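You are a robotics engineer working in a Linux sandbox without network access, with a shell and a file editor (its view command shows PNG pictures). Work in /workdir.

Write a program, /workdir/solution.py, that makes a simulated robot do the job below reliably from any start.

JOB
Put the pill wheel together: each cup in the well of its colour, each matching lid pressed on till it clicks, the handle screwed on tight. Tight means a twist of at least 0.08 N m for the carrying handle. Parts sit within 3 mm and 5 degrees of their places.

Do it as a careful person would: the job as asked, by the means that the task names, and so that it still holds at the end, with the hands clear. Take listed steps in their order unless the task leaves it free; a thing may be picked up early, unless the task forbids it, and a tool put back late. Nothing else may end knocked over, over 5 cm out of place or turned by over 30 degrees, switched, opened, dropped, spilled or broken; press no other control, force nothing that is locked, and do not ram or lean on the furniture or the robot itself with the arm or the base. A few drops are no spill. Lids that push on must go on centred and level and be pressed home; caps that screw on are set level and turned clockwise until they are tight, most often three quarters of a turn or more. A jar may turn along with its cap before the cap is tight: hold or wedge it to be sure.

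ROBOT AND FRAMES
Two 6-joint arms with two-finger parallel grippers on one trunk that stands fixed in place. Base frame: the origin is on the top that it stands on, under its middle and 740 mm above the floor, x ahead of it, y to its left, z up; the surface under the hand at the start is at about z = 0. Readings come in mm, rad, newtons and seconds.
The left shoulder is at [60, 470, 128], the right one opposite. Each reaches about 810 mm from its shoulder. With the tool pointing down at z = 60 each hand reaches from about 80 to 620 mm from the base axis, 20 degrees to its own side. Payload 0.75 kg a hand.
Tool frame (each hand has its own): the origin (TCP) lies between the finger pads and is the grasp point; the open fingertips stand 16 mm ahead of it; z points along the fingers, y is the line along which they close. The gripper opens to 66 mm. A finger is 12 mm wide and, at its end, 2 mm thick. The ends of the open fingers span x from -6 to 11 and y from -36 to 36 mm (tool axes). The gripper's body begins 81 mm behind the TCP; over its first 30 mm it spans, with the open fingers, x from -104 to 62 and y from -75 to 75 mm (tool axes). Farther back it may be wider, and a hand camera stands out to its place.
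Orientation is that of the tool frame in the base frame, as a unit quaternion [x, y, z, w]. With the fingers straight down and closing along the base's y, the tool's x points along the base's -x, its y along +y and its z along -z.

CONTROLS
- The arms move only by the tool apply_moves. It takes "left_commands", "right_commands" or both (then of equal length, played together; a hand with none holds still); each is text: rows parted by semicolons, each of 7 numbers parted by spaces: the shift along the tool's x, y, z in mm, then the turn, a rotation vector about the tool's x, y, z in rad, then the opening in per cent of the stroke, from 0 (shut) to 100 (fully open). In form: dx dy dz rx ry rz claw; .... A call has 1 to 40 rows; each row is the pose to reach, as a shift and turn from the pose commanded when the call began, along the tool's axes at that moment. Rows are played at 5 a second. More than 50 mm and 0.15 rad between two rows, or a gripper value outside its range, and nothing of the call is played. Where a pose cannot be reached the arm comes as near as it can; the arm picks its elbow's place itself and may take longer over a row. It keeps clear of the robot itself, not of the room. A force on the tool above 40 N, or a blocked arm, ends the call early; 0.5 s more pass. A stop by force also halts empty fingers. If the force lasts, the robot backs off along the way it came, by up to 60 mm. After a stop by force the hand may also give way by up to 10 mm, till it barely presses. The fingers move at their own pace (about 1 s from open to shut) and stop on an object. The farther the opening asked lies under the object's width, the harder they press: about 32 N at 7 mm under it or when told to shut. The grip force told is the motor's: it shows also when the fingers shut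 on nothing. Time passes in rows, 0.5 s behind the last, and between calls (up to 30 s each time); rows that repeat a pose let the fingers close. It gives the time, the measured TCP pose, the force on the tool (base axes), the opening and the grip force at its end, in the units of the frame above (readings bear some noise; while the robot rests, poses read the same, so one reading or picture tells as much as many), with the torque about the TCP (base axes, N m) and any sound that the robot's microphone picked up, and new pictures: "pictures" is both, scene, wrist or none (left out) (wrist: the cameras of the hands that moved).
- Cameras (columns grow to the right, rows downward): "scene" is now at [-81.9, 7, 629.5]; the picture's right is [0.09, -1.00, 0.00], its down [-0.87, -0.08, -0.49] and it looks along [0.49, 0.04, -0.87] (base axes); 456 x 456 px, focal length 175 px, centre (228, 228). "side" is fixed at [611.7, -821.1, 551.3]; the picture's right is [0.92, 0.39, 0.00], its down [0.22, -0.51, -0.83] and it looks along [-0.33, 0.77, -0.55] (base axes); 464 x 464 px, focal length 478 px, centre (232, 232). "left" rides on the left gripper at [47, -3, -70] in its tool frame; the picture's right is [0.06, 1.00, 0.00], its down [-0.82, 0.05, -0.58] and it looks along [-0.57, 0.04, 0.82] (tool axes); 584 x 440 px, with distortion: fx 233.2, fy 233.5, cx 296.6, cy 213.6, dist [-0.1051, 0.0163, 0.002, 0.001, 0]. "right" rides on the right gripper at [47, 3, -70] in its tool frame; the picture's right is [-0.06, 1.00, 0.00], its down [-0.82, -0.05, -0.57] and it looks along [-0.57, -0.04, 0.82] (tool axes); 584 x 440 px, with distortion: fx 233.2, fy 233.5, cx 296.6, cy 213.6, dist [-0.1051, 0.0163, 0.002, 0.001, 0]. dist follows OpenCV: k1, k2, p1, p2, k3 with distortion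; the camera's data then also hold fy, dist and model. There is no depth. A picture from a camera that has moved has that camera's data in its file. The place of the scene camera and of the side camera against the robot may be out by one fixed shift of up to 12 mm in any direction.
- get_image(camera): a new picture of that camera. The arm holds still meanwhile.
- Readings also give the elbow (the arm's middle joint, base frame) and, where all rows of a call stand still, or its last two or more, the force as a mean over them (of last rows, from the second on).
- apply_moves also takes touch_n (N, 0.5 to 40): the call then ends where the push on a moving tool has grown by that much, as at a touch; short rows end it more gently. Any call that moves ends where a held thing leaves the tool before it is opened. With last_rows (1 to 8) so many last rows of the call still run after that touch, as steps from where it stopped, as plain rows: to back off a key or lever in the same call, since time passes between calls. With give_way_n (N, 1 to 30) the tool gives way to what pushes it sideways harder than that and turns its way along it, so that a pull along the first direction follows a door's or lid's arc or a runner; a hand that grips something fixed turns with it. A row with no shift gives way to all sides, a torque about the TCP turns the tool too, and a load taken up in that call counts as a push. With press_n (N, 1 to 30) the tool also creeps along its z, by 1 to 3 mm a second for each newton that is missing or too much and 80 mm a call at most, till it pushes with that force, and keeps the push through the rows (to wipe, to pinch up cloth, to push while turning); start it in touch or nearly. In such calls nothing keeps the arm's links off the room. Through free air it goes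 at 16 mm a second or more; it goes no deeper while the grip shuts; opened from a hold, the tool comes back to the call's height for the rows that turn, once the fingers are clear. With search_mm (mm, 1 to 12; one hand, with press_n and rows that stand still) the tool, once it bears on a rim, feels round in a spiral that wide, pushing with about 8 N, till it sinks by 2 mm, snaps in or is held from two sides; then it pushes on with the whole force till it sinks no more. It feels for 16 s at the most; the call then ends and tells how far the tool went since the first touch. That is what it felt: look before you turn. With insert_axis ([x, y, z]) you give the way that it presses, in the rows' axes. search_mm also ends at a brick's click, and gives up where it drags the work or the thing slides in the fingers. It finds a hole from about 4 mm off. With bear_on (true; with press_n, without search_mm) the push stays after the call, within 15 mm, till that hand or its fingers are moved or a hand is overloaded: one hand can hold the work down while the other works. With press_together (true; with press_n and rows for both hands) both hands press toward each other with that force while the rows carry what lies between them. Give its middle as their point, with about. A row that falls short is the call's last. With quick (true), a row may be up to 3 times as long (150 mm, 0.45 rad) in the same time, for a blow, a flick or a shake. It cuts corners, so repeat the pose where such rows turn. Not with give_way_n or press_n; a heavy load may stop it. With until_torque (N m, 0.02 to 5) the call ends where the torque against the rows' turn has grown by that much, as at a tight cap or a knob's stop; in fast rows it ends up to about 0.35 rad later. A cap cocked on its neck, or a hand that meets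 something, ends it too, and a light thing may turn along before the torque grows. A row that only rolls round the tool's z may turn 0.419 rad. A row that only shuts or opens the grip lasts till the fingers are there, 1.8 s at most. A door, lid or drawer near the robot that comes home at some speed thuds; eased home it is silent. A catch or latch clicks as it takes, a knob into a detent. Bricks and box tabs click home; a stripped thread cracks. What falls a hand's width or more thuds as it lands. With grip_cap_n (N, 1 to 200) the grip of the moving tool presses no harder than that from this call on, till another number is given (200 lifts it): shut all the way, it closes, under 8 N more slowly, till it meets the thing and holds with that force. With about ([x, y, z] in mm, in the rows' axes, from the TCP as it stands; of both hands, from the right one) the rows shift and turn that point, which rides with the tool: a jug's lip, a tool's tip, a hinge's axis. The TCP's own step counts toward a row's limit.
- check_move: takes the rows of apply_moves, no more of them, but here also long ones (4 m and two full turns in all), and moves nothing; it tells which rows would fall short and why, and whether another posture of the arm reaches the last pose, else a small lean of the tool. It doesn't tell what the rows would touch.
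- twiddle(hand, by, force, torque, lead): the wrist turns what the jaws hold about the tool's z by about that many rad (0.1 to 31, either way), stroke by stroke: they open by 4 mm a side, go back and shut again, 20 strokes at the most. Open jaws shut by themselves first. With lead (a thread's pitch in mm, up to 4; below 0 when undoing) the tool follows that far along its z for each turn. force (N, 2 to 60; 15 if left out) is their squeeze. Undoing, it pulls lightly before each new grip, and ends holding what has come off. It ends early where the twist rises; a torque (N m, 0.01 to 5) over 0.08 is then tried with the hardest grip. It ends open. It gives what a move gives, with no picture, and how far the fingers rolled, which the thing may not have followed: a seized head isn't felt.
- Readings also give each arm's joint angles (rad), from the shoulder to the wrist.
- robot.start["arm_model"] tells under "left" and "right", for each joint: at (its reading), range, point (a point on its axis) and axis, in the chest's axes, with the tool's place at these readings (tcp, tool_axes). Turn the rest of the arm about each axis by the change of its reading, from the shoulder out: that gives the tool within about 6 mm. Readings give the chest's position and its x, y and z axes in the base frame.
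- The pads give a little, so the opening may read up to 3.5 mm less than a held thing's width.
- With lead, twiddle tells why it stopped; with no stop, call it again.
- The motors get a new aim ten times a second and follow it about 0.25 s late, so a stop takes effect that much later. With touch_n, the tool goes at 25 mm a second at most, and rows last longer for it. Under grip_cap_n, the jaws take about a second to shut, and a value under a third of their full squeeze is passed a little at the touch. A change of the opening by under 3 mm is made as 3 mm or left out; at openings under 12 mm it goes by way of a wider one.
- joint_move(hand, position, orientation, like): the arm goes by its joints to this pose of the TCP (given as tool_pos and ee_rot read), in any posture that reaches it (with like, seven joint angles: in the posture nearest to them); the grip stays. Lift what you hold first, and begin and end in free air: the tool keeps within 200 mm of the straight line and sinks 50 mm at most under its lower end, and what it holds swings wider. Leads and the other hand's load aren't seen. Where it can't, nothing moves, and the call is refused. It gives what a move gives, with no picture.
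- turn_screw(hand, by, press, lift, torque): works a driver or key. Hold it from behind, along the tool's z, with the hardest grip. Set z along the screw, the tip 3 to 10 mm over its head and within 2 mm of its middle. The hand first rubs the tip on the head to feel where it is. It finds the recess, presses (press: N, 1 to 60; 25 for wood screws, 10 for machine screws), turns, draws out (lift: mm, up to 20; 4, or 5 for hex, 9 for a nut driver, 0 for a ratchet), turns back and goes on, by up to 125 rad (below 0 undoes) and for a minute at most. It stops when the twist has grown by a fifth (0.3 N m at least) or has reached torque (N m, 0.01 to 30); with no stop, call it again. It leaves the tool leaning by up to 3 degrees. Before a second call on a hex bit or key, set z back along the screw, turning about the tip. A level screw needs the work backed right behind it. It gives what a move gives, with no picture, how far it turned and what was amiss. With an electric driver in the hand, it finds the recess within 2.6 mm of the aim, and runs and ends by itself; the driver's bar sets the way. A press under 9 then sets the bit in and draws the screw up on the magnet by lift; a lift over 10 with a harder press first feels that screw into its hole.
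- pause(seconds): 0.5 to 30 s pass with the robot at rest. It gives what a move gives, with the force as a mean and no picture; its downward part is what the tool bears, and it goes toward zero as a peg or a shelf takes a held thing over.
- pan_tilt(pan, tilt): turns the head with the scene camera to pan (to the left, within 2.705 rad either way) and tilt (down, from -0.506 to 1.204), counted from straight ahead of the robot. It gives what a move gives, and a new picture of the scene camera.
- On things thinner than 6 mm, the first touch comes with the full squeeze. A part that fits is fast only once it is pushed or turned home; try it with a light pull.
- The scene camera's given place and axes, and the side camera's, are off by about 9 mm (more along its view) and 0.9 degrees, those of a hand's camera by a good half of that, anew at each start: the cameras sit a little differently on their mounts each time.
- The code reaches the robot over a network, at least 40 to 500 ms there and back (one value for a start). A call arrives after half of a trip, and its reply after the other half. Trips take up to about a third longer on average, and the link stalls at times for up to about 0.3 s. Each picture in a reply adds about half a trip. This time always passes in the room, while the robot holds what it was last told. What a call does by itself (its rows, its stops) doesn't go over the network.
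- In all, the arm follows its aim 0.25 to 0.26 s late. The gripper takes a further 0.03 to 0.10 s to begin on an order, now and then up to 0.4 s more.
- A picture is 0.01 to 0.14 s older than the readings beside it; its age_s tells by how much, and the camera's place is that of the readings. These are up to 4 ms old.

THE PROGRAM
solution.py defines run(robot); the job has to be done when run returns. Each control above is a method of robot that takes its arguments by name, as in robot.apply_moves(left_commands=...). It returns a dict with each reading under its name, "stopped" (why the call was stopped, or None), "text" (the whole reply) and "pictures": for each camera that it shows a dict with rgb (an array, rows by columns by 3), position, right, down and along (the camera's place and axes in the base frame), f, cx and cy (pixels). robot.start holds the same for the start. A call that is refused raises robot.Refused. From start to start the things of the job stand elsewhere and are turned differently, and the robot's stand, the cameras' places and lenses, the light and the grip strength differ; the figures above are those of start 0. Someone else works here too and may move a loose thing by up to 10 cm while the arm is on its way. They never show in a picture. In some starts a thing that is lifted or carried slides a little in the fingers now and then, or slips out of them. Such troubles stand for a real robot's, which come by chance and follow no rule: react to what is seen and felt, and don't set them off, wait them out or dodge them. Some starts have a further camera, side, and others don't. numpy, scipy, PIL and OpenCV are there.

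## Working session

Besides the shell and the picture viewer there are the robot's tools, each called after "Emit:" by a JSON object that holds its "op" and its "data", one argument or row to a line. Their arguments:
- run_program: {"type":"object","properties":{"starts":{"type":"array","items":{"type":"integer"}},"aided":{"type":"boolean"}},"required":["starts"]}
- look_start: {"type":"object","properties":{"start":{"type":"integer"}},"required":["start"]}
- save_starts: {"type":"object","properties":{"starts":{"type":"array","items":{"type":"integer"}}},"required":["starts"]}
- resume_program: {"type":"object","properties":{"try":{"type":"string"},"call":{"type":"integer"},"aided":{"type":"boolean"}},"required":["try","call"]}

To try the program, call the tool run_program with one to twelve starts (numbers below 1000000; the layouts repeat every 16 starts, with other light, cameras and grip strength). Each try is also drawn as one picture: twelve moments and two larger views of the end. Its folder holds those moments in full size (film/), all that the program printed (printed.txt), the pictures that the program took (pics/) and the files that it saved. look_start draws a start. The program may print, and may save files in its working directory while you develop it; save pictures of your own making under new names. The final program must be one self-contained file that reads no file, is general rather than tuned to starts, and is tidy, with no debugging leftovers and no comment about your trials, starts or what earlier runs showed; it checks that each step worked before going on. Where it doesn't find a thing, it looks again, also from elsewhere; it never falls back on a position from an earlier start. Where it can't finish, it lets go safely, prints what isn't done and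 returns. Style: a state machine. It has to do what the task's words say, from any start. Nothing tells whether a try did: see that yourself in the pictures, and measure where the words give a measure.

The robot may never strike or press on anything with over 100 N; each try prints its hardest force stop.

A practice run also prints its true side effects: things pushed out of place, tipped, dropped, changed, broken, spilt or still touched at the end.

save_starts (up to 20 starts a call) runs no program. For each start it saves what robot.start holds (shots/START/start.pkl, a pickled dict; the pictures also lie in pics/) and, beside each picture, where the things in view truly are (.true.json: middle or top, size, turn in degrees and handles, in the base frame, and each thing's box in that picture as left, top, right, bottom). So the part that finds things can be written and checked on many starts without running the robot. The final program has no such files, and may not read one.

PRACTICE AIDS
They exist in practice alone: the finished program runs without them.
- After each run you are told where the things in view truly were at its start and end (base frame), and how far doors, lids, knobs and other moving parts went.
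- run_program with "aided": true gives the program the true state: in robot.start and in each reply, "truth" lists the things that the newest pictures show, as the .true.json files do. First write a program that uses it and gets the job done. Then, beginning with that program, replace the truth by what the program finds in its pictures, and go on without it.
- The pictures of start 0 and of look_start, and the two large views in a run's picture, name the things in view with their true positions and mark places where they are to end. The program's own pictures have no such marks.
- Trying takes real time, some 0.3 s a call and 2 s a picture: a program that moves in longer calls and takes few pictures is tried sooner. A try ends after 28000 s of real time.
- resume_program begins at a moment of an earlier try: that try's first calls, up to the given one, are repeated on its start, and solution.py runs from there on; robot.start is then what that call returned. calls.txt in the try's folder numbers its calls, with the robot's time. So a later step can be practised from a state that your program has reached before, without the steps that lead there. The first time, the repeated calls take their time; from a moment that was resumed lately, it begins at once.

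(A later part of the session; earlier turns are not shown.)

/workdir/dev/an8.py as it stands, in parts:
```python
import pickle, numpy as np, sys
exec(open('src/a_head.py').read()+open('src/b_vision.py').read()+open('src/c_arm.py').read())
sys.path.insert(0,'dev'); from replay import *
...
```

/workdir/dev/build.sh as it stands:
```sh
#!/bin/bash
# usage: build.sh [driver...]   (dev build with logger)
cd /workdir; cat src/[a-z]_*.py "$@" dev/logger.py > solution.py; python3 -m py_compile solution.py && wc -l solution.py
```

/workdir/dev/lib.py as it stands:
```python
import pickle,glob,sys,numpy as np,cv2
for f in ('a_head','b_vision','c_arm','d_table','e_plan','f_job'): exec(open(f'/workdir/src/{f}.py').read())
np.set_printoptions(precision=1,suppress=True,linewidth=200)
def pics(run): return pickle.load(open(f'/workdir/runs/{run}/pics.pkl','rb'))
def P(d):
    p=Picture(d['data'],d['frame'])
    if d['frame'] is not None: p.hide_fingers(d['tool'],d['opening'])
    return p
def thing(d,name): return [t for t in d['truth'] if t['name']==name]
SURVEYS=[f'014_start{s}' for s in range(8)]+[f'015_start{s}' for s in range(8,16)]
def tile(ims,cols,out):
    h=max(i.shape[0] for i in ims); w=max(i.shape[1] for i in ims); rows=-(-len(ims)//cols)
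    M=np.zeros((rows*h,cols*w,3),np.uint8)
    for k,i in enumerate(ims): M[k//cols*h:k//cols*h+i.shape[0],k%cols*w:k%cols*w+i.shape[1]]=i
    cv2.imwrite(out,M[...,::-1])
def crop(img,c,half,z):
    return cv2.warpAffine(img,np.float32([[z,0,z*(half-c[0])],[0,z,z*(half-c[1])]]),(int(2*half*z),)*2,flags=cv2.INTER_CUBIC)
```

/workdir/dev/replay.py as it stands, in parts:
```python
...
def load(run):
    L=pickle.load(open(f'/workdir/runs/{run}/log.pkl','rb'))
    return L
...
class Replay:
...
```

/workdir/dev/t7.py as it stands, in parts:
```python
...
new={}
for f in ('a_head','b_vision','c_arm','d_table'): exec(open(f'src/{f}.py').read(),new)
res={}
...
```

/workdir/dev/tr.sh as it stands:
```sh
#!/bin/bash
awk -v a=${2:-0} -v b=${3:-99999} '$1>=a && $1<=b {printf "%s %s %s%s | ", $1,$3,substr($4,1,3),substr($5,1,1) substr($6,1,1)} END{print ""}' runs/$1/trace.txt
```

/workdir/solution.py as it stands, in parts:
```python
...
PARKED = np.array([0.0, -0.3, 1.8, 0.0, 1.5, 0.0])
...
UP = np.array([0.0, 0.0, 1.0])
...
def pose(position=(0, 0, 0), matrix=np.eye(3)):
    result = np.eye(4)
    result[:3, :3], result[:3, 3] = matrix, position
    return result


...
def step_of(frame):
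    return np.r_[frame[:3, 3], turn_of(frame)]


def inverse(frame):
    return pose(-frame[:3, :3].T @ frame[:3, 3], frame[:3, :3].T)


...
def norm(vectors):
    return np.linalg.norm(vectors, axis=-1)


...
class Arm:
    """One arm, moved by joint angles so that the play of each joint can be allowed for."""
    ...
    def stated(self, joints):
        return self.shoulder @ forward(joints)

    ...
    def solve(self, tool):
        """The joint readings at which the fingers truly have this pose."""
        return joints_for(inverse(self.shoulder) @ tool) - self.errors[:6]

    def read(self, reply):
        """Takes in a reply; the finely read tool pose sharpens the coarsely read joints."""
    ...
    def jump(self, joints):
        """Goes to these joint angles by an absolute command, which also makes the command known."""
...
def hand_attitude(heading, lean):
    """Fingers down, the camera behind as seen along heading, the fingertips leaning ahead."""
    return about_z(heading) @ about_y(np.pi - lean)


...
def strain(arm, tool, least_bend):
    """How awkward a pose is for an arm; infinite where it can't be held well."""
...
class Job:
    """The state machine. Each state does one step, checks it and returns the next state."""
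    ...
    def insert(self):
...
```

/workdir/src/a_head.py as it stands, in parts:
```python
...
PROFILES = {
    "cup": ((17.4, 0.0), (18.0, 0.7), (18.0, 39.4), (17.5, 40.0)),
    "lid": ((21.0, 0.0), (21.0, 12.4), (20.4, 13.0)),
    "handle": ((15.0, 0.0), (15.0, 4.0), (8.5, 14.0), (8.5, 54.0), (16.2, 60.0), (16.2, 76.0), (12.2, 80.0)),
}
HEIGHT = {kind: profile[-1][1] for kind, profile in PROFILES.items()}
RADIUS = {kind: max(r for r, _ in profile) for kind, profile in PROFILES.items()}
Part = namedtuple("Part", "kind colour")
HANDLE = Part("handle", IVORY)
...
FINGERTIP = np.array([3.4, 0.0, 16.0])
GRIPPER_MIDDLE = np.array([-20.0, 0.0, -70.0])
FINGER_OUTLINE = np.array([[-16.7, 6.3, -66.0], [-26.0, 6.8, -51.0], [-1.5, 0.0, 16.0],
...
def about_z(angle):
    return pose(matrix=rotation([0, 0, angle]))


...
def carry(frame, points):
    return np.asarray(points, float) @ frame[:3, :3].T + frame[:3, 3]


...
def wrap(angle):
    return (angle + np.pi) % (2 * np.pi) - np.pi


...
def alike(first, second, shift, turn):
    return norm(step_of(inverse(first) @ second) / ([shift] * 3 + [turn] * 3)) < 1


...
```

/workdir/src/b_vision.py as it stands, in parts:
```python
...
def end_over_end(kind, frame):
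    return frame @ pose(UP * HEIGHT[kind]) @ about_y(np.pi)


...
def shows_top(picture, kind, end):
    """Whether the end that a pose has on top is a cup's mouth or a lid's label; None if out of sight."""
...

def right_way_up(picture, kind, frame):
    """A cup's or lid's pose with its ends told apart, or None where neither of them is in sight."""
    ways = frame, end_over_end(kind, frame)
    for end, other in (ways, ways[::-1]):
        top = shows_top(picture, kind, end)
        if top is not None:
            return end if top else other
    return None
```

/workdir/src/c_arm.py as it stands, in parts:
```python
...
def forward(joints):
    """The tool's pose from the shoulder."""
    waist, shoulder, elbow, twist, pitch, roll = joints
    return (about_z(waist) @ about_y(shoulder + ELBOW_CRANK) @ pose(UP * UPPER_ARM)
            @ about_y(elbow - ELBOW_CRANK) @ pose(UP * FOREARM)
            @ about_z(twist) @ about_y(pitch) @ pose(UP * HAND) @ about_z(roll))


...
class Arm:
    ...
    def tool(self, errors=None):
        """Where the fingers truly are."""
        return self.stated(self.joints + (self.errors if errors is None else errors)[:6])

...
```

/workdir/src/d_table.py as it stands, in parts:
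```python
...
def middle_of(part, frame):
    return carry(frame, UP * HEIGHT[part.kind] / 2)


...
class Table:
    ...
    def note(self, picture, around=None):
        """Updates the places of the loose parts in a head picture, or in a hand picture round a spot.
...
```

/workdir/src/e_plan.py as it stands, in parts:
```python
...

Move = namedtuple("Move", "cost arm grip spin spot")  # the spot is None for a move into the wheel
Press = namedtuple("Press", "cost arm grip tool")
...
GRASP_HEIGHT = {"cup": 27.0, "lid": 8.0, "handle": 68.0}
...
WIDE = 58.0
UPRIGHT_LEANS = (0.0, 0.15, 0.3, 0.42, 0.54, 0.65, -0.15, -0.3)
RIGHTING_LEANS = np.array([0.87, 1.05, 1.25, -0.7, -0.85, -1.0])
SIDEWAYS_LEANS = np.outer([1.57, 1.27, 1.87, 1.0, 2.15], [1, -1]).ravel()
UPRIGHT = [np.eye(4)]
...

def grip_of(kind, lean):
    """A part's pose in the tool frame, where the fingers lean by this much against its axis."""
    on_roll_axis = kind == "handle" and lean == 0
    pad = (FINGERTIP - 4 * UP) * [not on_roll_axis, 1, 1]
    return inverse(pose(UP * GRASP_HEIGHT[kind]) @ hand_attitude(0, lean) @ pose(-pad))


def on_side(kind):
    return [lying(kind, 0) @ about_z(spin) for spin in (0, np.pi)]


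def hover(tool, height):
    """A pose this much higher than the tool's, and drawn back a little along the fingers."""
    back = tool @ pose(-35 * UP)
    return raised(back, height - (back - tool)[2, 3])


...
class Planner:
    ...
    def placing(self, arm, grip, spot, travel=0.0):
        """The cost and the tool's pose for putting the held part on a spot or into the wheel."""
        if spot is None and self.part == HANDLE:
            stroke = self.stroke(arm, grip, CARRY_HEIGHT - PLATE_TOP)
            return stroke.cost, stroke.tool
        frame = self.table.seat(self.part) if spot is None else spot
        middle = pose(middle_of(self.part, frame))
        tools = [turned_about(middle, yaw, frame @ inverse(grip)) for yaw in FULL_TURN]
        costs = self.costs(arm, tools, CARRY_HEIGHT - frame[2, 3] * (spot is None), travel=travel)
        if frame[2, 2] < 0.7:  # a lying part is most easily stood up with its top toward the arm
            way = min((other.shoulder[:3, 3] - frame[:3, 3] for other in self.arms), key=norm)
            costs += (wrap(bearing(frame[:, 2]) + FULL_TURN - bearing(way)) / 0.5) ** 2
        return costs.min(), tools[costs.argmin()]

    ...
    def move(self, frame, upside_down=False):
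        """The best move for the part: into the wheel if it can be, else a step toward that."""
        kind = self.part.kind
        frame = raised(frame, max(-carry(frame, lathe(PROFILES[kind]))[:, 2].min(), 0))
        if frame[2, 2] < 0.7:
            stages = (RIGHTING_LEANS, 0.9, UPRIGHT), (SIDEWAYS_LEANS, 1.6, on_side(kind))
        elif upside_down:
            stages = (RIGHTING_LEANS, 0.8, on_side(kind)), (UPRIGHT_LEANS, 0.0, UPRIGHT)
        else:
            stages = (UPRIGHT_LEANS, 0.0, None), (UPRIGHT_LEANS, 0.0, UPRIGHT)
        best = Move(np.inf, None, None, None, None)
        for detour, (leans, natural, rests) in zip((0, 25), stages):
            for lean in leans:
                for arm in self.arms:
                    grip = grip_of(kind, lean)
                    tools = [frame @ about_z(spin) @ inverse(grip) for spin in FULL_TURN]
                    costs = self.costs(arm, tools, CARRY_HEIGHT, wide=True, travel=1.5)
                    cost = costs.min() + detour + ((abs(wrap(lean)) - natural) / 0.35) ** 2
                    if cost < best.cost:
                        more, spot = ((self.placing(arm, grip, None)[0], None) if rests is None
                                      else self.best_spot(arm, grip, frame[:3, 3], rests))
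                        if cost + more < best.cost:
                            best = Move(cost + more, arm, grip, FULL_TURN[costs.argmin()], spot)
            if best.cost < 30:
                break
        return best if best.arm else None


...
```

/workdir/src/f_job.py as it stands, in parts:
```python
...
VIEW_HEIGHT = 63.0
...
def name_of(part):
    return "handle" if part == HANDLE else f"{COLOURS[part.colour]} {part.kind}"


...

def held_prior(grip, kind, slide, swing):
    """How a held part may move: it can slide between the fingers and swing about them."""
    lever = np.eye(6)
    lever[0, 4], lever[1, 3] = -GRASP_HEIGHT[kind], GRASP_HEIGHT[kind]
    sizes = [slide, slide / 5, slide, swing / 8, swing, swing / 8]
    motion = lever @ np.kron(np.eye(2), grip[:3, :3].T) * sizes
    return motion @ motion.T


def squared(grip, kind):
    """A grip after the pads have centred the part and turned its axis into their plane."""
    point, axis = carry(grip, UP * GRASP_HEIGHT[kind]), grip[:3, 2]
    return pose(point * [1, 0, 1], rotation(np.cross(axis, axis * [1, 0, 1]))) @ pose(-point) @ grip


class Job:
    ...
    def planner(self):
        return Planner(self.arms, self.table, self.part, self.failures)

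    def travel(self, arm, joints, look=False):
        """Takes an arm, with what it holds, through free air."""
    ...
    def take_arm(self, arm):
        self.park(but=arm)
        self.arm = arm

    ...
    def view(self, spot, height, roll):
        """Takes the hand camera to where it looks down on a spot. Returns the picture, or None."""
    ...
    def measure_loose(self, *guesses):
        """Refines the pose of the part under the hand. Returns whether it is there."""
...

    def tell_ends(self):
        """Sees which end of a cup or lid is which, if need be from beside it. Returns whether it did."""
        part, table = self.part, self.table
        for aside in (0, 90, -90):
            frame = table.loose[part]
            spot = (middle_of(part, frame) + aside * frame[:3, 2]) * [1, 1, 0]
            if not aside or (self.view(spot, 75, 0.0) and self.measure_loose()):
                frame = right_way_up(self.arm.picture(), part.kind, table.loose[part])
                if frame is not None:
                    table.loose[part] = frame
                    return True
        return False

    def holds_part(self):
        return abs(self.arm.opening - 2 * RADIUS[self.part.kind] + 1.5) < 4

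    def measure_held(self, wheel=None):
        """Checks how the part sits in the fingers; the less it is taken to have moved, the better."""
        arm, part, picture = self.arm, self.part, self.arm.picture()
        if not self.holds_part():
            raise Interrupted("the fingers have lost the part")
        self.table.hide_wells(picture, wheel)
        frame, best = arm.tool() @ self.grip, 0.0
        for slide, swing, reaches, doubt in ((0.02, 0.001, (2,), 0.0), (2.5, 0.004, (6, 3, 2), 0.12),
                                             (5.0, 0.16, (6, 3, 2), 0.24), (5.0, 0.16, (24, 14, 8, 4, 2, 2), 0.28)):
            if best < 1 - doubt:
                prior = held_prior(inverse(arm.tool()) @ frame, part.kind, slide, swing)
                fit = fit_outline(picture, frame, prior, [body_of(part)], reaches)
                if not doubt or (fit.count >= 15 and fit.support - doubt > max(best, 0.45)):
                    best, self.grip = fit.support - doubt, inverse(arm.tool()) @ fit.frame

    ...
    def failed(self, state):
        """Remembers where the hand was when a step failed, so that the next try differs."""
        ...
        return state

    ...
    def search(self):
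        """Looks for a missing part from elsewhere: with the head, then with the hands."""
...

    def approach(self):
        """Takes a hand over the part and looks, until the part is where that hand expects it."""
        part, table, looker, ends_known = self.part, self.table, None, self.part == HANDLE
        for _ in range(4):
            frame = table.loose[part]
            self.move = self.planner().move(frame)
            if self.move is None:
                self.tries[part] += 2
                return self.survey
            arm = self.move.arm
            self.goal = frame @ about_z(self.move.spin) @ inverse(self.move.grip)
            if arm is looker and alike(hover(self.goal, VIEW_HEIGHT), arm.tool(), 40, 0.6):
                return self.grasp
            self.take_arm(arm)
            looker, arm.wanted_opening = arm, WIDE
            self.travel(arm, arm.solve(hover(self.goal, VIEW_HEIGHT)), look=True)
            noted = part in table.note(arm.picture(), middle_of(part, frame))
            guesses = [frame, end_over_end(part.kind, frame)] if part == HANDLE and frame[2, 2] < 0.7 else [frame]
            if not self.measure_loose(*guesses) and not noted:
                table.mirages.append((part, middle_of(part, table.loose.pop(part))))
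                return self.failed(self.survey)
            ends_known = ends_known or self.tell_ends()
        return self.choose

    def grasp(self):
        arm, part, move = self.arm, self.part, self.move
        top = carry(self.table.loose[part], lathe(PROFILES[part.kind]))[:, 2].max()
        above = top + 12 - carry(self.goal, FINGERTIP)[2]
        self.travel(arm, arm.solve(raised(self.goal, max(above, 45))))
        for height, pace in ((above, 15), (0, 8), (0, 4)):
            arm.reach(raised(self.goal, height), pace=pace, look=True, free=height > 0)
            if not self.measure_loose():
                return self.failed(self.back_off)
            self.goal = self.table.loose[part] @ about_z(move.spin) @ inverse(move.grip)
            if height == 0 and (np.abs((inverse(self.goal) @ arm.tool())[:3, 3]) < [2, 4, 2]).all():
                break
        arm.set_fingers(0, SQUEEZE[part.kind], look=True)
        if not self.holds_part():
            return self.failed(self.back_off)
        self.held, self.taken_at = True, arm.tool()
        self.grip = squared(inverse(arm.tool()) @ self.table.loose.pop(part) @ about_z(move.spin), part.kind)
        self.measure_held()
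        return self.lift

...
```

View /tmp/a.png

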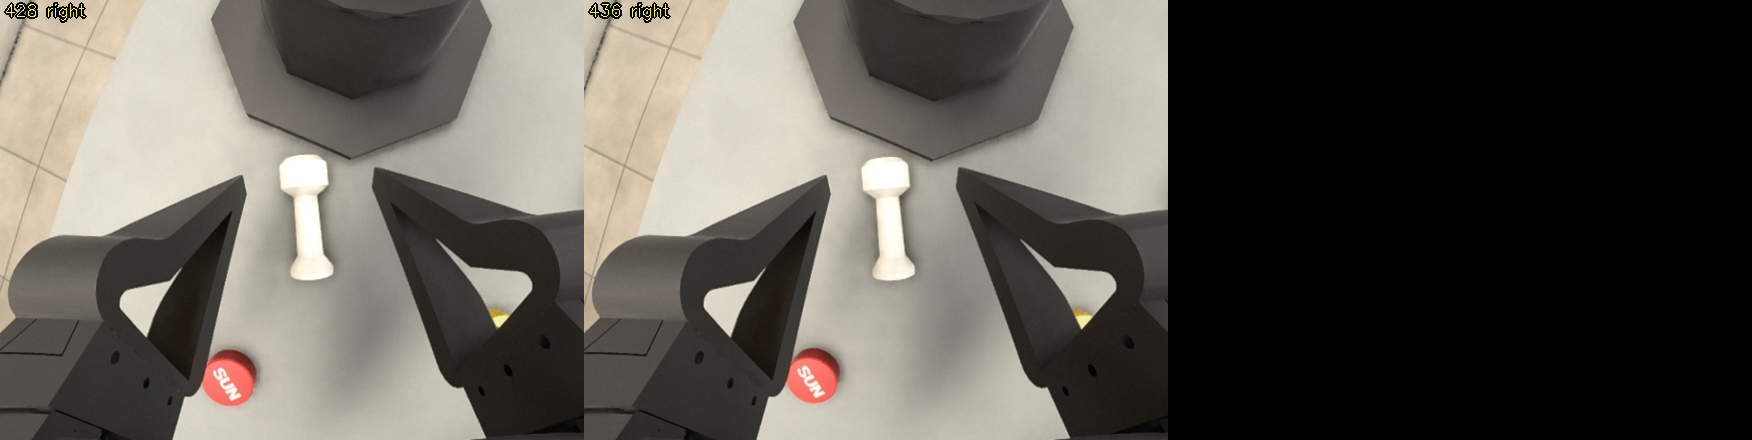

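```bash
cd /workdir && dev/tr.sh 024_start47 495 560; python3 - <<'EOF'
exec(open('dev/lib.py').read())
sys.path.insert(0,'dev'); from replay import *
L=load('024_start47'); arm=Arm(Replay('024_start47'),'right')
for i in range(503,512):
    arm.read(L[i][2]); T=arm.stated(arm.joints); print(i,T[:3,3].round(),T[:3,2].round(2).tolist(),T[:3,0].round(2).tolist(),(arm.joints*100).round(),arm.opening)
EOF
cat > dev/x_check.py <<'EOF'


def run(robot):
    import pickle
    job = Job(robot); rng = np.random.default_rng(1)
    for arm in job.arms: arm.jump(PARKED)
    arm = job.arms[1]; out = []
    while len(out) < 1000:
        a = rng.uniform(-0.6, 2.0); u = np.array([np.cos(a), np.sin(a), 0]); z = rng.choice([10, 20, 30, 60, 90])
        att = hand_attitude(rng.uniform(-np.pi, np.pi), rng.choice([0, 0.3, -0.3, 0.5, -0.5, 0.7, -0.7]))
        tools = [pose(arm.shoulder[:3, 3] * [1, 1, 0] + u * r + UP * z) @ att for r in np.arange(250, 90, -8)]
        way = [arm.solve(t) for t in tools]
        good = [strain(arm, t, 0.6) < 30 and abs(arm.solve(t)[5]) < 2.5 for t in tools] + [False]
        n = good.index(False)
        if n < 9: continue
        rows = list(np.linspace(arm.aim, way[0], 9)[1:]) + way[1:n]
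        origin = inverse(arm.stated(arm.aim))
        steps = np.array([step_of(origin @ arm.stated(row)) for row in rows])
        if norm(np.diff(steps[:, 3:], axis=0)).max() > 1.5: continue
        claw = rng.choice([50, 88])
        text = ";".join(" ".join(f"{v:.5f}" for v in [*s, claw]) for s in steps)
        try: t = robot.check_move(right_commands=text)["text"]
        except robot.Refused as e: t = "refused " + str(e)
        out.append((np.array(rows), t, claw))
    pickle.dump((arm.shoulder, out), open("check.pkl", "wb"))
    print(Counter(t[:25] for _, t, _ in out))
EOF
cat src/[a-z]_*.py dev/x_check.py > solution.py
```

```text
495 approach hanr | 496 grasp hanr | 498 recover hanr | 498 back_off hanr | 500 survey hanr | 503 approach hanr | 504 grasp hanr | 508 lift hanr | 509 carry_to_spot hanr | 509 put_aside hanr | 509 carry_to_spot hanr | 510 set_down hanr | 520 approach hanr | 521 grasp hanr | 525 lift hanr | 526 carry_to_spot hanr | 527 set_down hanr | 537 approach hanr | 538 grasp hanr | 542 lift hanr | 543 deliver hanr | 545 insert hanr | 555 start_thread hanr | 555 screw hanr | 558 next_stroke hanr | 
503 [ 201. -454.   90.] [-0.39, 0.09, -0.92] [-0.83, -0.47, 0.31] [ -1. -31. 244.   9. 142. -51.] 58.0
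504 [ 197. -451.   73.] [-0.4, 0.08, -0.91] [-0.81, -0.5, 0.31] [  1. -28. 248.   9. 135. -53.] 58.0
505 [ 196. -451.   59.] [-0.4, 0.08, -0.91] [-0.8, -0.51, 0.31] [  2. -24. 251.   9. 129. -55.] 58.0
506 [ 197. -452.   26.] [-0.4, 0.08, -0.91] [-0.8, -0.51, 0.31] [  2. -14. 255.   9. 114. -56.] 58.0
507 [ 196. -452.   26.] [-0.4, 0.08, -0.91] [-0.8, -0.51, 0.31] [  2. -14. 256.   9. 114. -56.] 29.6
508 [ 197. -452.   95.] [-0.41, 0.07, -0.91] [-0.8, -0.51, 0.32] [  1. -32. 243.   8. 145. -54.] 29.6
509 [ 343. -350.   94.] [-0.4, 0.07, -0.91] [-0.8, -0.52, 0.31] [ 29.  18. 187.  18. 148. -30.] 29.6
510 [ 329. -346.   34.] [-0.4, 0.07, -0.91] [-0.79, -0.52, 0.31] [ 31.  25. 200.  19. 128. -32.] 29.6
511 [ 329. -347.   32.] [-0.4, 0.07, -0.91] [-0.79, -0.52, 0.31] [ 31.  25. 200.  19. 127. -32.] 29.6
```

Emit:
{"op": "run_program", "data": {
  "starts": [15],
  "aided": true
}}

```text
start 15: the program ran to its end; ended at 268 s after 1002 calls; force stops 0; side effects: none; picture: runs/025_start15/film.png
truly, at the start (base frame, mm): pill wheel middle [270.0, 0.0, 11.0], turned -90.0 degrees; pill cup middle [102.0, 70.0, 20.0], turned -21.0 degrees; pill cup middle [430.0, 188.0, 20.0], turned -71.0 degrees; pill cup middle [113.0, 343.0, 20.0], turned -119.0 degrees; pill cup middle [193.0, 372.0, 20.0], turned -132.0 degrees; pill cup middle [231.0, 164.0, 20.0], turned -92.0 degrees; pill cup middle [421.0, 32.0, 20.0], turned -58.0 degrees; pill cup middle [363.0, 337.0, 20.0], turned -167.0 degrees; pill cup lid middle [358.0, -444.0, 7.0], turned 54.0 degrees; pill cup lid middle [59.0, -134.0, 7.0], turned 56.0 degrees; pill cup lid middle [241.0, -263.0, 7.0], turned -117.0 degrees; pill cup lid middle [318.0, -335.0, 7.0], turned 5.0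 degrees; pill cup lid middle [98.0, -208.0, 7.0], turned -66.0 degrees; pill cup lid middle [366.0, -211.0, 7.0], turned -20.0 degrees; pill cup lid middle [435.0, -111.0, 7.0], turned 54.0 degrees; carrying handle middle [213.0, -440.0, 16.0], turned 29.0 degrees
truly, at the end (base frame, mm): pill wheel middle [270.0, 0.0, 11.0], turned -90.0 degrees; pill cup middle [102.0, 70.0, 20.0], turned -21.0 degrees; pill cup middle [430.0, 188.0, 20.0], turned -71.0 degrees; pill cup middle [113.0, 343.0, 20.0], turned -119.0 degrees; pill cup middle [193.0, 372.0, 20.0], turned -132.0 degrees; pill cup middle [231.0, 164.0, 20.0], turned -92.0 degrees; pill cup middle [421.0, 32.0, 20.0], turned -58.0 degrees; pill cup middle [363.0, 337.0, 20.0], turned -167.0 degrees; pill cup lid middle [358.0, -444.0, 7.0], turned 54.0 degrees; pill cup lid middle [59.0, -134.0, 7.0], turned 56.0 degrees; pill cup lid middle [241.0, -263.0, 7.0], turned -117.0 degrees; pill cup lid middle [318.0, -335.0, 7.0], turned 5.0 degrees; pill cup lid middle [98.0, -208.0, 7.0], turned -66.0 degrees; pill cup lid middle [366.0, -211.0, 7.0], turned -20.0 degrees; pill cup lid middle [435.0, -111.0, 7.0], turned 54.0 degrees; carrying handle middle [213.0, -440.0, 16.0], turned 29.0 degrees
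Counter({'right hand would fall sho': 979, 'every row is in reach': 21})
```

```bash
cd /workdir && dev/build.sh && cat > /tmp/fitbody.py <<'EOF'
exec(open('dev/lib.py').read())
import re
from scipy.optimize import minimize
sh,out=pickle.load(open('runs/025_start15/check.pkl','rb'))
D=[]
for rows,t,claw in out:
    m=re.search(r'\(row (\d+): ([a-z \']+)[^;]*; short by ([\d.]+)',t)
    if m and 'body' in m.group(2) and int(m.group(1))>9:
        k=int(m.group(1))-1; A,B=sh@forward(rows[k-1]),sh@forward(rows[k]); T=A.copy(); T[:3,3]=(A[:3,3]+B[:3,3])/2; D.append((T,claw,rows[k]))
print(len(D),Counter(re.findall(r'\(row \d+: ([a-z \']+)',' '.join(t for _,t,_ in out))))
T=np.array([d[0] for d in D]); claw=np.array([d[1] for d in D]); Q=np.array([d[2] for d in D])
rel=T[:,:3,3]-sh[:3,3]*[1,1,0]; r=norm(rel[:,:2]); a=np.arctan2(rel[:,1],rel[:,0]); z=rel[:,2]
pickle.dump((sh,T,claw,Q),open('/tmp/bound.pkl','wb'))
for zz in (10,20,30,60,90):
    print(zz,[ (np.percentile(r[s],[0,25]).round().tolist() if s.sum()>3 else None) for lo in np.arange(-0.6,2.0,0.325) for s in [(abs(z-zz)<1)&(a>lo)&(a<lo+0.325)]])
EOF
python3 /tmp/fitbody.py
```

```text
1851 solution.py
979 Counter({"the arm would meet the robot's body": 979})
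10 [[134.0, 182.0], [118.0, 166.0], [118.0, 158.0], [110.0, 142.0], [110.0, 146.0], [118.0, 142.0], [110.0, 138.0], [102.0, 118.0]]
20 [[134.0, 174.0], [118.0, 162.0], [126.0, 166.0], [118.0, 166.0], [118.0, 158.0], [110.0, 150.0], [118.0, 146.0], [110.0, 158.0]]
30 [[126.0, 150.0], [134.0, 166.0], [142.0, 174.0], [134.0, 166.0], [142.0, 172.0], [142.0, 160.0], [126.0, 150.0], [118.0, 148.0]]
60 [[134.0, 158.0], [126.0, 154.0], [126.0, 150.0], [126.0, 158.0], [126.0, 146.0], [126.0, 134.0], [118.0, 150.0], [126.0, 158.0]]
90 [[126.0, 142.0], [118.0, 138.0], [118.0, 142.0], [118.0, 142.0], [118.0, 134.0], [118.0, 134.0], [126.0, 142.0], [126.0, 150.0]]
```

```bash
cd /workdir && cat > /tmp/fit2.py <<'EOF'
exec(open('dev/lib.py').read())
from scipy.optimize import least_squares
sh,T,claw,Q=pickle.load(open('/tmp/bound.pkl','rb'))
base=sh[:3,3]*[1,1,0]
def gap(p,T,K):
    cx,cy,lo,hi=p[:4]; S=p[4:].reshape(K,4); g=[]
    for x,y,z,R in S:
        for s in (1,-1):
            P=T[:,:3,:3]@[x,s*y,z]+T[:,:3,3]-base-[cx,cy,0]
            g.append(np.hypot(norm(P[:,:2]),P[:,2]-np.clip(P[:,2],lo,max(hi,lo)))-R)
    return np.min(g,0)
rng=np.random.default_rng(0)
for K in (1,2,3,4):
    best=None
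    for _ in range(25):
        p=np.r_[0,0,0,rng.uniform(20,120),np.c_[rng.uniform(-50,30,K),rng.uniform(0,60,K),rng.uniform(-130,0,K),rng.uniform(100,150,K)].ravel()]
        r=least_squares(gap,p,args=(T,K),loss='soft_l1',f_scale=4,max_nfev=60)
        if best is None or r.cost<best.cost: best=r
    print(K,best.x[:4].round(),best.x[4:].reshape(K,4).round().tolist(),'res',np.percentile(best.fun,[0,5,50,95,100]))
    print('  claw',best.fun[claw==50].mean(),best.fun[claw==88].mean())
    more=pickle.load(open('/tmp/more.pkl','rb')); print('  more',gap(best.x,np.array([sh@forward(q) for q in more]),K).round()[::3])
EOF
python3 /tmp/fit2.py
```

```text
1 [ -2.  -4. -19.  41.] [[-4.0, 26.0, -57.0, 163.0]] res [-26.4 -14.2  -0.1  18.5  49.2]
  claw 0.9156496317769593 0.4546446540750642
  more [20. 17. 18. 15. 16. 14. 13. 28. 21. 17.]
2 [  -2.   -4.   40. -643.] [[-3.0, 30.0, -88.0, 166.0], [-0.0, 39.0, -1.0, 129.0]] res [-20.4 -10.4  -0.   12.   42.1]
  claw 0.21220292356482012 0.15698160630040228
  more [12. 10. 10.  8.  8.  8.  7. 13. 13. 10.]
3 [-1. -4. 39.  9.] [[-8.0, -0.0, -144.0, 197.0], [-2.0, 38.0, 21.0, 120.0], [-0.0, 38.0, -64.0, 153.0]] res [-18.7 -10.3   0.    9.6  23.3]
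  claw -0.20026326677562034 -0.112253353648175
  more [10.  9.  9.  8.  7.  8.  6.  7. 11.  9.]
4 [-1. -4. 39. 36.] [[-2.0, 31.0, -92.0, 166.0], [-144.0, 74.0, -120.0, 66.0], [2.0, 43.0, -30.0, 136.0], [-6.0, 35.0, 33.0, 117.0]] res [-17.2  -9.4  -0.    9.9  19.3]
  claw 0.12359741582887558 -0.010382815172298525
  more [11. 10. 10.  9.  8.  9.  8.  4. 11. 10.]
```

```bash
cd /workdir && python3 - <<'EOF'
def sub(f,a,b,n=1):
    p=f'src/{f}.py'; s=open(p).read(); assert s.count(a)>=1,(f,a); assert n!=1 or s.count(a)==1,(f,a,s.count(a)); open(p,'w').write(s.replace(a,b))
sub('a_head',"GRIPPER_MIDDLE =","PAD = np.array([3.4, 0.0, 12.0])\nGRIPPER_MIDDLE =")
sub('e_plan','''def grip_of(kind, lean):
    """A part's pose in the tool frame, where the fingers lean by this much against its axis."""
    on_roll_axis = kind == "handle" and lean == 0
    pad = (FINGERTIP - 4 * UP) * [not on_roll_axis, 1, 1]
    return inverse(pose(UP * GRASP_HEIGHT[kind]) @ hand_attitude(0, lean) @ pose(-pad))
''','''def grip_of(kind, lean, height=None):
    """A part's pose in the tool frame, where the fingers lean by this much against its axis."""
    on_roll_axis = kind == "handle" and lean == 0
    pad = PAD * [not on_roll_axis, 1, 1]
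    return inverse(pose(UP * (height or GRASP_HEIGHT[kind])) @ hand_attitude(0, lean) @ pose(-pad))


def gripped_at(grip):
    """How far up a part's axis the pads hold it."""
    return carry(inverse(grip), PAD)[2]
''')
s=open('src/e_plan.py').read(); i=s.index("        if frame[2, 2] < 0.7:\n            stages"); j=s.index("                    tools = [frame @ about_z(spin)")
s=s[:i]+'''        shifting = Way(UPRIGHT_LEANS, 0.0, UPRIGHT)
        if frame[2, 2] < 0.7:
            ways = Way(RIGHTING_LEANS, 0.9, UPRIGHT), Way(SIDEWAYS_LEANS, 1.6, on_side(kind), HEIGHT[kind] / 2)
        elif upside_down:
            ways = Way(RIGHTING_LEANS, 0.8, on_side(kind)), shifting
        else:
            ways = Way(UPRIGHT_LEANS, 0.0, None), shifting
        best = Move(np.inf, None, None, None, None)
        for detour, (leans, natural, rests, height) in zip((0, 25), ways):
            for lean in leans:
                for arm in self.arms:
                    grip = grip_of(kind, lean, height)
'''+s[j:]
open('src/e_plan.py','w').write(s)
sub('e_plan',"((abs(wrap(lean)) - natural)","((abs(lean) - natural)")
sub('e_plan','Move = namedtuple','Way = namedtuple("Way", "leans best_lean rests height", defaults=(None,))\nMove = namedtuple')
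sub('e_plan',"RIGHTING_LEANS = np.array([0.87, 1.05, 1.25, -0.7, -0.85, -1.0])","RIGHTING_LEANS = (0.87, 1.05, 1.25, -0.6, -0.7, -0.85, -1.0)")
sub('f_job',"def held_prior(grip, kind, slide, swing):","def held_prior(grip, slide, swing):")
sub('f_job',"-GRASP_HEIGHT[kind], GRASP_HEIGHT[kind]","-gripped_at(grip), gripped_at(grip)")
sub('f_job',"held_prior(inverse(arm.tool()) @ frame, part.kind, slide, swing)","held_prior(inverse(arm.tool()) @ frame, slide, swing)")
sub('f_job',"def squared(grip, kind):","def squared(grip):")
sub('f_job',"carry(grip, UP * GRASP_HEIGHT[kind]), grip","carry(grip, UP * gripped_at(grip)), grip")
sub('f_job',"""        if not self.holds_part():
            return self.failed(self.back_off)
        self.held, self.taken_at = True, arm.tool()
        self.grip = squared(inverse(arm.tool()) @ self.table.loose.pop(part) @ about_z(move.spin), part.kind)
""","""        self.grip = squared(inverse(arm.tool()) @ self.table.loose[part] @ about_z(move.spin))
        if not self.holds_part():
            return self.failed(self.back_off)
        self.held, self.taken_at = True, arm.tool()
        del self.table.loose[part]
""")
sub('f_job',"""        return abs(self.arm.opening - 2 * RADIUS[self.part.kind] + 1.5) < 4
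""","""        radii, heights = np.transpose(PROFILES[self.part.kind])
        widths = 2 * np.interp(gripped_at(self.grip) + np.array([-7, 0, 7]), heights, radii)
        return widths.min() - 5.5 < self.arm.opening < widths.max() + 2.5
""")
# which end is up
s=open('src/b_vision.py').read(); i=s.index("\n\ndef right_way_up"); open('src/b_vision.py','w').write(s[:i])
s=open('src/f_job.py').read(); i=s.index("    def tell_ends"); j=s.index("    def holds_part")
s=s[:i]+'''    def wrong_way_round(self):
        """Whether a cup or lid has its top where its pose has the foot; None if no end can be seen."""
        part = self.part
        for aside in (None, 90, -90):
            frame = self.table.loose[part]
            if aside and not (self.view((middle_of(part, frame) + aside * frame[:3, 2]) * [1, 1, 0], 75, 0.0)
                              and self.measure_loose()):
                continue
            picture, frame = self.arm.picture(), self.table.loose[part]
            for end, is_top in ((frame, True), (end_over_end(part.kind, frame), False)):
                shown = shows_top(picture, part.kind, end)
                if shown is not None:
                    return shown != is_top
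        return None

'''+s[j:]
i=s.index("    def approach"); j=s.index("    def grasp")
s=s[:i]+'''    def approach(self):
        """Takes a hand over the part and looks, until the part is where that hand expects it."""
        part, table, looker = self.part, self.table, None
        upside_down = False if part == HANDLE else None
        for _ in range(4):
            frame = table.loose[part]
            self.move = self.planner().move(frame, upside_down)
            if self.move is None:
                self.tries[part] += 2
                return self.survey
            arm = self.move.arm
            self.goal = frame @ about_z(self.move.spin) @ inverse(self.move.grip)
            if arm is looker and alike(hover(self.goal, VIEW_HEIGHT), arm.tool(), 40, 0.6):
                return self.grasp
            self.take_arm(arm)
            looker, arm.wanted_opening = arm, WIDE
            self.travel(arm, arm.solve(hover(self.goal, VIEW_HEIGHT)), look=True)
            noted = part in table.note(arm.picture(), middle_of(part, frame))
            guesses = [frame, end_over_end(part.kind, frame)] if part == HANDLE and frame[2, 2] < 0.7 else [frame]
            if not self.measure_loose(*guesses) and not noted:
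                table.mirages.append((part, middle_of(part, table.loose.pop(part))))
                return self.failed(self.survey)
            if upside_down is None:
                upside_down = self.wrong_way_round()
            if upside_down and table.loose[part][2, 2] < 0.7:
                upside_down, table.loose[part] = False, end_over_end(part.kind, table.loose[part])
        return self.choose

'''+s[j:]
open('src/f_job.py','w').write(s)
EOF
cat > dev/x_flip.py <<'EOF'


# ---- development only: turn some parts over, to get pictures of their undersides
_FLIP = {Part("cup", 0), Part("cup", 2), Part("lid", 1), Part("lid", 2), Part("lid", 4), Part("lid", 6)}
_wwr = Job.wrong_way_round
_state = {}
def _fake(self):
    part = self.part; verdict = _wwr(self); frame = self.table.loose[part]
    name = "pill cup" if part.kind == "cup" else "pill cup lid"
    t = min((t for t in self.arm.reply["truth"] if t["name"] == name), key=lambda t: norm(np.array(t["centre"]) - middle_of(part, frame)))
    if part in _FLIP or verdict is not False: print(len(self.robot.log), name_of(part), "true tilt", t["tilt"], "wrong way", verdict)
    if part not in _FLIP: return verdict
    if t["tilt"] > 150: _state[part] = "over"; return True
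    if t["tilt"] < 30: return part not in _state
    return verdict if part in _state or verdict is None else not verdict
Job.wrong_way_round = _fake
MOST_TRIES = 14
EOF
dev/build.sh dev/x_flip.py
```

```text
1875 solution.py
```

Emit:
{"op": "run_program", "data": {
  "starts": [47,50],
  "aided": true
}}

```text
start 47: the program ran to its end; ended at 1100 s after 401 calls; force stops 0; side effects: none; picture: runs/026_start47/film.png
truly, at the start (base frame, mm): pill wheel middle [270.0, 0.0, 11.0], turned -90.0 degrees; pill cup middle [102.0, 70.0, 20.0], turned -21.0 degrees; pill cup middle [430.0, 188.0, 20.0], turned -71.0 degrees; pill cup middle [113.0, 343.0, 20.0], turned -119.0 degrees; pill cup middle [193.0, 372.0, 20.0], turned -132.0 degrees; pill cup middle [231.0, 164.0, 20.0], turned -92.0 degrees; pill cup middle [421.0, 32.0, 20.0], turned -58.0 degrees; pill cup middle [363.0, 337.0, 20.0], turned -167.0 degrees; pill cup lid middle [358.0, -444.0, 7.0], turned 54.0 degrees; pill cup lid middle [59.0, -134.0, 7.0], turned 56.0 degrees; pill cup lid middle [241.0, -263.0, 7.0], turned -117.0 degrees; pill cup lid middle [318.0, -335.0, 7.0], turned 5.0 degrees; pill cup lid middle [98.0, -208.0, 7.0], turned -66.0 degrees; pill cup lid middle [366.0, -211.0, 7.0], turned -20.0 degrees; pill cup lid middle [435.0, -111.0, 7.0], turned 54.0 degrees; carrying handle middle [213.0, -440.0, 16.0], turned 29.0 degrees
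truly, at the end (base frame, mm): 
15 red cup true tilt 0 wrong way False
31 red cup true tilt 90 wrong way False
Interrupted in carry_to_spot: stopped in row 8 (right hand): the held thing left the tool; the commanded pose is now the measured one
87 orange cup true tilt 0 wrong way False
108 yellow cup true tilt 0 wrong way False
122 yellow cup true tilt 90 wrong way False
139 yellow cup true tilt 180 wrong way True
155 yellow cup true tilt 90 wrong way True
172 yellow cup true tilt 0 wrong way False
201 yellow cup true tilt 0 wrong way False
232 yellow cup true tilt 0 wrong way False
262 yellow cup true tilt 0 wrong way False
279 green cup true tilt 0 wrong way False
301 teal cup true tilt 0 wrong way False
322 blue cup true tilt 0 wrong way False
343 purple cup true tilt 0 wrong way False
370 orange lid true tilt 0 wrong way False
387 orange lid true tilt 90 wrong way False
Traceback (most recent call last):
  File "solution.py", line 1869, in run
    _run(logged)
    ~~~~^^^^^^^^
  File "solution.py", line 1808, in run
    state = state()
  File "solution.py", line 1859, in state
    return original(self)
  File "solution.py", line 1531, in approach
    upside_down = self.wrong_way_round()
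  File "solution.py", line 1823, in _fake
    t = min((t for t in self.arm.reply["truth"] if t["name"] == name), key=lambda t: norm(np.array(t["centre"]) - middle_of(part, frame)))
ValueError: min() iterable argument is empty

calls 402 cpu 98 {'prepare': 1, 'calibrate': 1, 'survey': 5, 'approach': 18, 'grasp': 17, 'lift': 17, 'carry_to_spot': 11, 'set_down': 11, 'recover': 1, 'back_off': 1, 'search': 3, 'deliver': 12, 'insert': 11, 'release': 5, 'put_aside': 4, 'inspect': 1}

start 50: the program ran to its end; ended at 5181 s after 1410 calls; force stops 0; side effects: none; picture: runs/026_start50/film.png
truly, at the start (base frame, mm): pill wheel middle [249.0, 101.0, 11.0], turned -94.0 degrees; pill cup middle [519.0, 203.0, 20.0], turned 167.0 degrees; pill cup middle [464.0, 263.0, 20.0], turned 79.0 degrees; pill cup middle [272.0, 404.0, 20.0], turned -155.0 degrees; pill cup middle [363.0, 306.0, 20.0], turned -38.0 degrees; pill cup middle [469.0, 129.0, 20.0], turned -120.0 degrees; pill cup middle [248.0, 480.0, 20.0], turned -80.0 degrees; pill cup middle [50.0, 128.0, 20.0], turned 19.0 degrees; pill cup lid middle [106.0, -254.0, 7.0], turned -127.0 degrees; pill cup lid middle [505.0, -225.0, 7.0], turned -34.0 degrees; pill cup lid middle [340.0, -149.0, 7.0], turned 59.0 degrees; pill cup lid middle [371.0, -229.0, 7.0], turned -68.0 degrees; pill cup lid middle [281.0, -233.0, 7.0], turned 5.0 degrees; pill cup lid middle [524.0, 14.0, 7.0], turned -8.0 degrees; pill cup lid middle [477.0, -79.0, 7.0], turned 35.0 degrees; carrying handle middle [226.0, -147.0, 16.0], turned 123.0 degrees
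truly, at the end (base frame, mm): pill wheel middle [251.0, 105.0, 11.0], turned -97.0 degrees; pill cup middle [463.0, 390.0, 18.0], turned 45.0 degrees; pill cup middle [216.0, 160.0, 29.0], turned 43.0 degrees; pill cup middle [273.0, 167.0, 29.0], turned -101.0 degrees; pill cup middle [314.0, 127.0, 29.0], turned -18.0 degrees; pill cup middle [307.0, 70.0, 29.0], turned -143.0 degrees; pill cup middle [259.0, 39.0, 29.0], turned -163.0 degrees; pill cup middle [205.0, 58.0, 29.0], turned 87.0 degrees; pill cup lid middle [106.0, -254.0, 7.0], turned -127.0 degrees; pill cup lid middle [110.0, -90.0, 21.0], turned 135.0 degrees; pill cup lid middle [390.0, 194.0, 21.0], turned -135.0 degrees; pill cup lid middle [314.0, 127.0, 47.0], turned -135.0 degrees; pill cup lid middle [314.0, 269.0, 21.0], turned 46.0 degrees; pill cup lid middle [259.0, 39.0, 47.0], turned 19.0 degrees; pill cup lid middle [474.0, 280.0, 21.0], turned 46.0 degrees; carrying handle middle [251.0, 105.0, 49.0], turned -43.0 degrees
al lid true tilt 90 wrong way True
1059 teal lid true tilt 90 wrong way True
1075 teal lid true tilt 90 wrong way True
1092 teal lid true tilt 90 wrong way True
1108 blue lid true tilt 0 wrong way False
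1143 purple lid true tilt 0 wrong way False
1153 purple lid true tilt 0 wrong way False
1171 purple lid true tilt 90 wrong way None
1189 purple lid true tilt 90 wrong way False
1209 purple lid true tilt 90 wrong way None
1212 purple lid true tilt 90 wrong way None
1215 purple lid true tilt 90 wrong way None
1218 purple lid true tilt 90 wrong way None
1221 purple lid true tilt 90 wrong way None
1224 purple lid true tilt 90 wrong way None
1227 purple lid true tilt 90 wrong way None
1230 purple lid true tilt 90 wrong way None
1233 purple lid true tilt 90 wrong way None
1236 purple lid true tilt 90 wrong way None
1239 purple lid true tilt 90 wrong way None
1242 purple lid true tilt 90 wrong way None
1245 purple lid true tilt 90 wrong way None
1248 purple lid true tilt 90 wrong way None
1251 purple lid true tilt 90 wrong way None
1254 purple lid true tilt 90 wrong way None
1257 purple lid true tilt 90 wrong way None
1260 purple lid true tilt 90 wrong way None
1263 purple lid true tilt 90 wrong way None
1266 purple lid true tilt 90 wrong way None
1269 purple lid true tilt 90 wrong way None
1272 purple lid true tilt 90 wrong way None
1275 purple lid true tilt 90 wrong way None
1278 purple lid true tilt 90 wrong way None
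1281 purple lid true tilt 90 wrong way None
1284 purple lid true tilt 90 wrong way None
1287 purple lid true tilt 90 wrong way None
1290 purple lid true tilt 90 wrong way None
1293 purple lid true tilt 90 wrong way None
1296 purple lid true tilt 90 wrong way None
1298 purple lid true tilt 90 wrong way True
1302 purple lid true tilt 90 wrong way None
1305 purple lid true tilt 90 wrong way None
1308 purple lid true tilt 90 wrong way None
1311 purple lid true tilt 90 wrong way None
1314 purple lid true tilt 90 wrong way None
1317 purple lid true tilt 90 wrong way None
1320 purple lid true tilt 90 wrong way None
1323 purple lid true tilt 90 wrong way None
Not done: red cup, red lid, orange lid, yellow lid, teal lid, purple lid
calls 1411 cpu 407 {'prepare': 1, 'calibrate': 1, 'survey': 3, 'approach': 84, 'grasp': 49, 'lift': 47, 'carry_to_spot': 38, 'set_down': 38, 'deliver': 9, 'insert': 9, 'release': 8, 'inspect': 3, 'back_off': 2, 'press': 2, 'start_thread': 1, 'screw': 4, 'next_stroke': 3, 'regrip': 3, 'tighten': 1, 'leave_handle': 1, 'finish': 1}
```

```bash
cd /workdir && head -c 3500 runs/026_start50/printed.txt; dev/tr.sh 026_start47 14 400
```

```text
15 red cup true tilt 0 wrong way False
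33 red cup true tilt 90 wrong way False
49 red cup true tilt 180 wrong way True
69 red cup true tilt 90 wrong way None
72 red cup true tilt 90 wrong way None
75 red cup true tilt 90 wrong way None
78 red cup true tilt 90 wrong way None
81 red cup true tilt 90 wrong way None
84 red cup true tilt 90 wrong way None
87 red cup true tilt 90 wrong way None
90 red cup true tilt 90 wrong way None
93 red cup true tilt 90 wrong way None
96 red cup true tilt 90 wrong way None
99 red cup true tilt 90 wrong way None
102 red cup true tilt 90 wrong way None
105 red cup true tilt 90 wrong way None
108 red cup true tilt 90 wrong way None
111 red cup true tilt 90 wrong way None
114 red cup true tilt 90 wrong way None
117 red cup true tilt 90 wrong way None
120 red cup true tilt 90 wrong way None
123 red cup true tilt 90 wrong way None
126 red cup true tilt 90 wrong way None
129 red cup true tilt 90 wrong way None
132 red cup true tilt 90 wrong way None
135 red cup true tilt 90 wrong way None
138 red cup true tilt 90 wrong way None
141 red cup true tilt 90 wrong way None
144 red cup true tilt 90 wrong way None
147 red cup true tilt 90 wrong way None
150 red cup true tilt 90 wrong way None
153 red cup true tilt 90 wrong way None
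156 red cup true tilt 90 wrong way None
159 red cup true tilt 90 wrong way None
162 red cup true tilt 90 wrong way None
165 red cup true tilt 90 wrong way None
168 red cup true tilt 90 wrong way None
171 red cup true tilt 90 wrong way None
174 red cup true tilt 90 wrong way None
177 red cup true tilt 90 wrong way None
180 red cup true tilt 90 wrong way None
183 red cup true tilt 90 wrong way None
186 red cup true tilt 90 wrong way None
189 red cup true tilt 90 wrong way None
192 red cup true tilt 90 wrong way None
195 red cup true tilt 90 wrong way None
198 red cup true tilt 90 wrong way None
199 orange cup true tilt 0 wrong way False
219 yellow cup true tilt 0 wrong way False
235 yellow cup true tilt 90 wrong way False
252 yellow cup true tilt 180 wrong way True
268 yellow cup true tilt 90 wrong way True
284 yellow cup true tilt 0 wrong way False
304 green cup true tilt 0 wrong way False
324 teal cup true tilt 0 wrong way False
343 blue cup true tilt 0 wrong way False
365 purple cup true tilt 0 wrong way False
388 orange lid true tilt 0 wrong way False
406 orange lid true tilt 90 wrong way None
410 orange lid true tilt 90 wrong way None
414 orange lid true tilt 90 wrong way None
418 orange lid true tilt 90 wrong way None
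422 orange lid true tilt 90 wrong way None
426 orange lid true tilt 90 wrong way None
430 orange lid true tilt 90 wrong way None
434 orange lid true tilt 90 wrong way None
438 orange lid true tilt 90 wrong way None
442 orange lid true tilt 90 wrong way None
446 orange lid true tilt 90 wrong way None
450 orange lid true tilt 90 wrong way None
454 orange lid true tilt 90 wrong way None
458 orange lid true tilt 90 wrong way None
462 orange lid true tilt 90 wrong way None
466 orange lid true tilt 90 wrong way None
470 orange lid true tilt 90 wrong way None
474 orange lid true tilt 90 wrong way None
478 orange lid true tilt 90 wrong way None
482 orange lid true tilt 90 wrong way None
486 orange lid true tilt 90 wrong way None
490 orange lid true tilt 90 wrong way None
494 orange lid true tilt 90 wrong way None
498 orange lid true tilt 90 wrong way None
502 orange lid true tilt 90 wrong way None
506 orange lid true tilt 90 wrong way None
510 orange lid true tilt 90 wrong way None
514 approach redcr | 16 grasp redcl | 20 lift redcl | 21 carry_to_spot redcl | 22 set_down redcl | 30 approach redcl | 33 grasp redcr | 37 lift redcr | 38 carry_to_spot redcr | 39 recover redcr | 39 back_off redcr | 41 survey redcr | 44 search redcr | 56 survey redcr | 58 search redcr | 70 survey redcr | 72 search redcr | 84 survey redcr | 86 approach oracr | 87 grasp oracl | 91 lift oracl | 92 deliver oracl | 93 insert oracl | 105 release oracl | 107 approach yelcl | 108 grasp yelcl | 112 lift yelcl | 113 carry_to_spot yelcl | 114 set_down yelcl | 121 approach yelcl | 124 grasp yelcl | 128 lift yelcl | 129 carry_to_spot yelcl | 130 set_down yelcl | 138 approach yelcl | 140 grasp yelcl | 144 lift yelcl | 145 carry_to_spot yelcl | 146 set_down yelcl | 154 approach yelcl | 157 grasp yelcl | 162 lift yelcl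 | 163 carry_to_spot yelcl | 164 set_down yelcl | 171 approach yelcl | 172 grasp yelcl | 176 lift yelcl | 177 deliver yelcl | 178 insert yelcl | 189 put_aside yelcl | 189 carry_to_spot yelcl | 190 set_down yelcl | 200 approach yelcl | 201 grasp yelcl | 206 lift yelcl | 207 deliver yelcl | 208 insert yelcl | 211 deliver yelcl | 212 insert yelcl | 221 deliver yelcl | 221 put_aside yelcl | 222 set_down yelcl | 231 approach yelcl | 233 grasp yelcl | 238 lift yelcl | 239 deliver yelcl | 240 insert yelcl | 243 deliver yelcl | 244 insert yelcl | 255 put_aside yelcl | 255 carry_to_spot yelcl | 256 set_down yelcl | 261 approach yelcl | 262 grasp yelcl | 266 lift yelcl | 267 deliver yelcl | 268 insert yelcl | 271 put_aside yelcl | 271 carry_to_spot yelcl | 272 set_down yelcl | 278 approach grecl | 279 grasp grecl | 283 lift grecl | 284 deliver grecl | 285 insert grecl | 298 release grecl | 300 approach teacl | 301 grasp teacl | 306 lift teacl | 307 deliver teacl | 308 insert teacl | 318 release teacl | 320 approach blucl | 322 grasp blucr | 326 lift blucr | 327 deliver blucr | 328 insert blucr | 339 release blucr | 341 approach purcr | 343 grasp purcl | 348 lift purcl | 349 deliver purcl | 351 insert purcl | 363 release purcl | 365 inspect orall | 369 approach oralr | 371 grasp oralr | 375 lift oralr | 376 carry_to_spot oralr | 377 set_down oralr | 386 approach oralr | 389 grasp oralr | 393 lift oralr | 394 carry_to_spot oralr | 395 set_down oralr | 
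```

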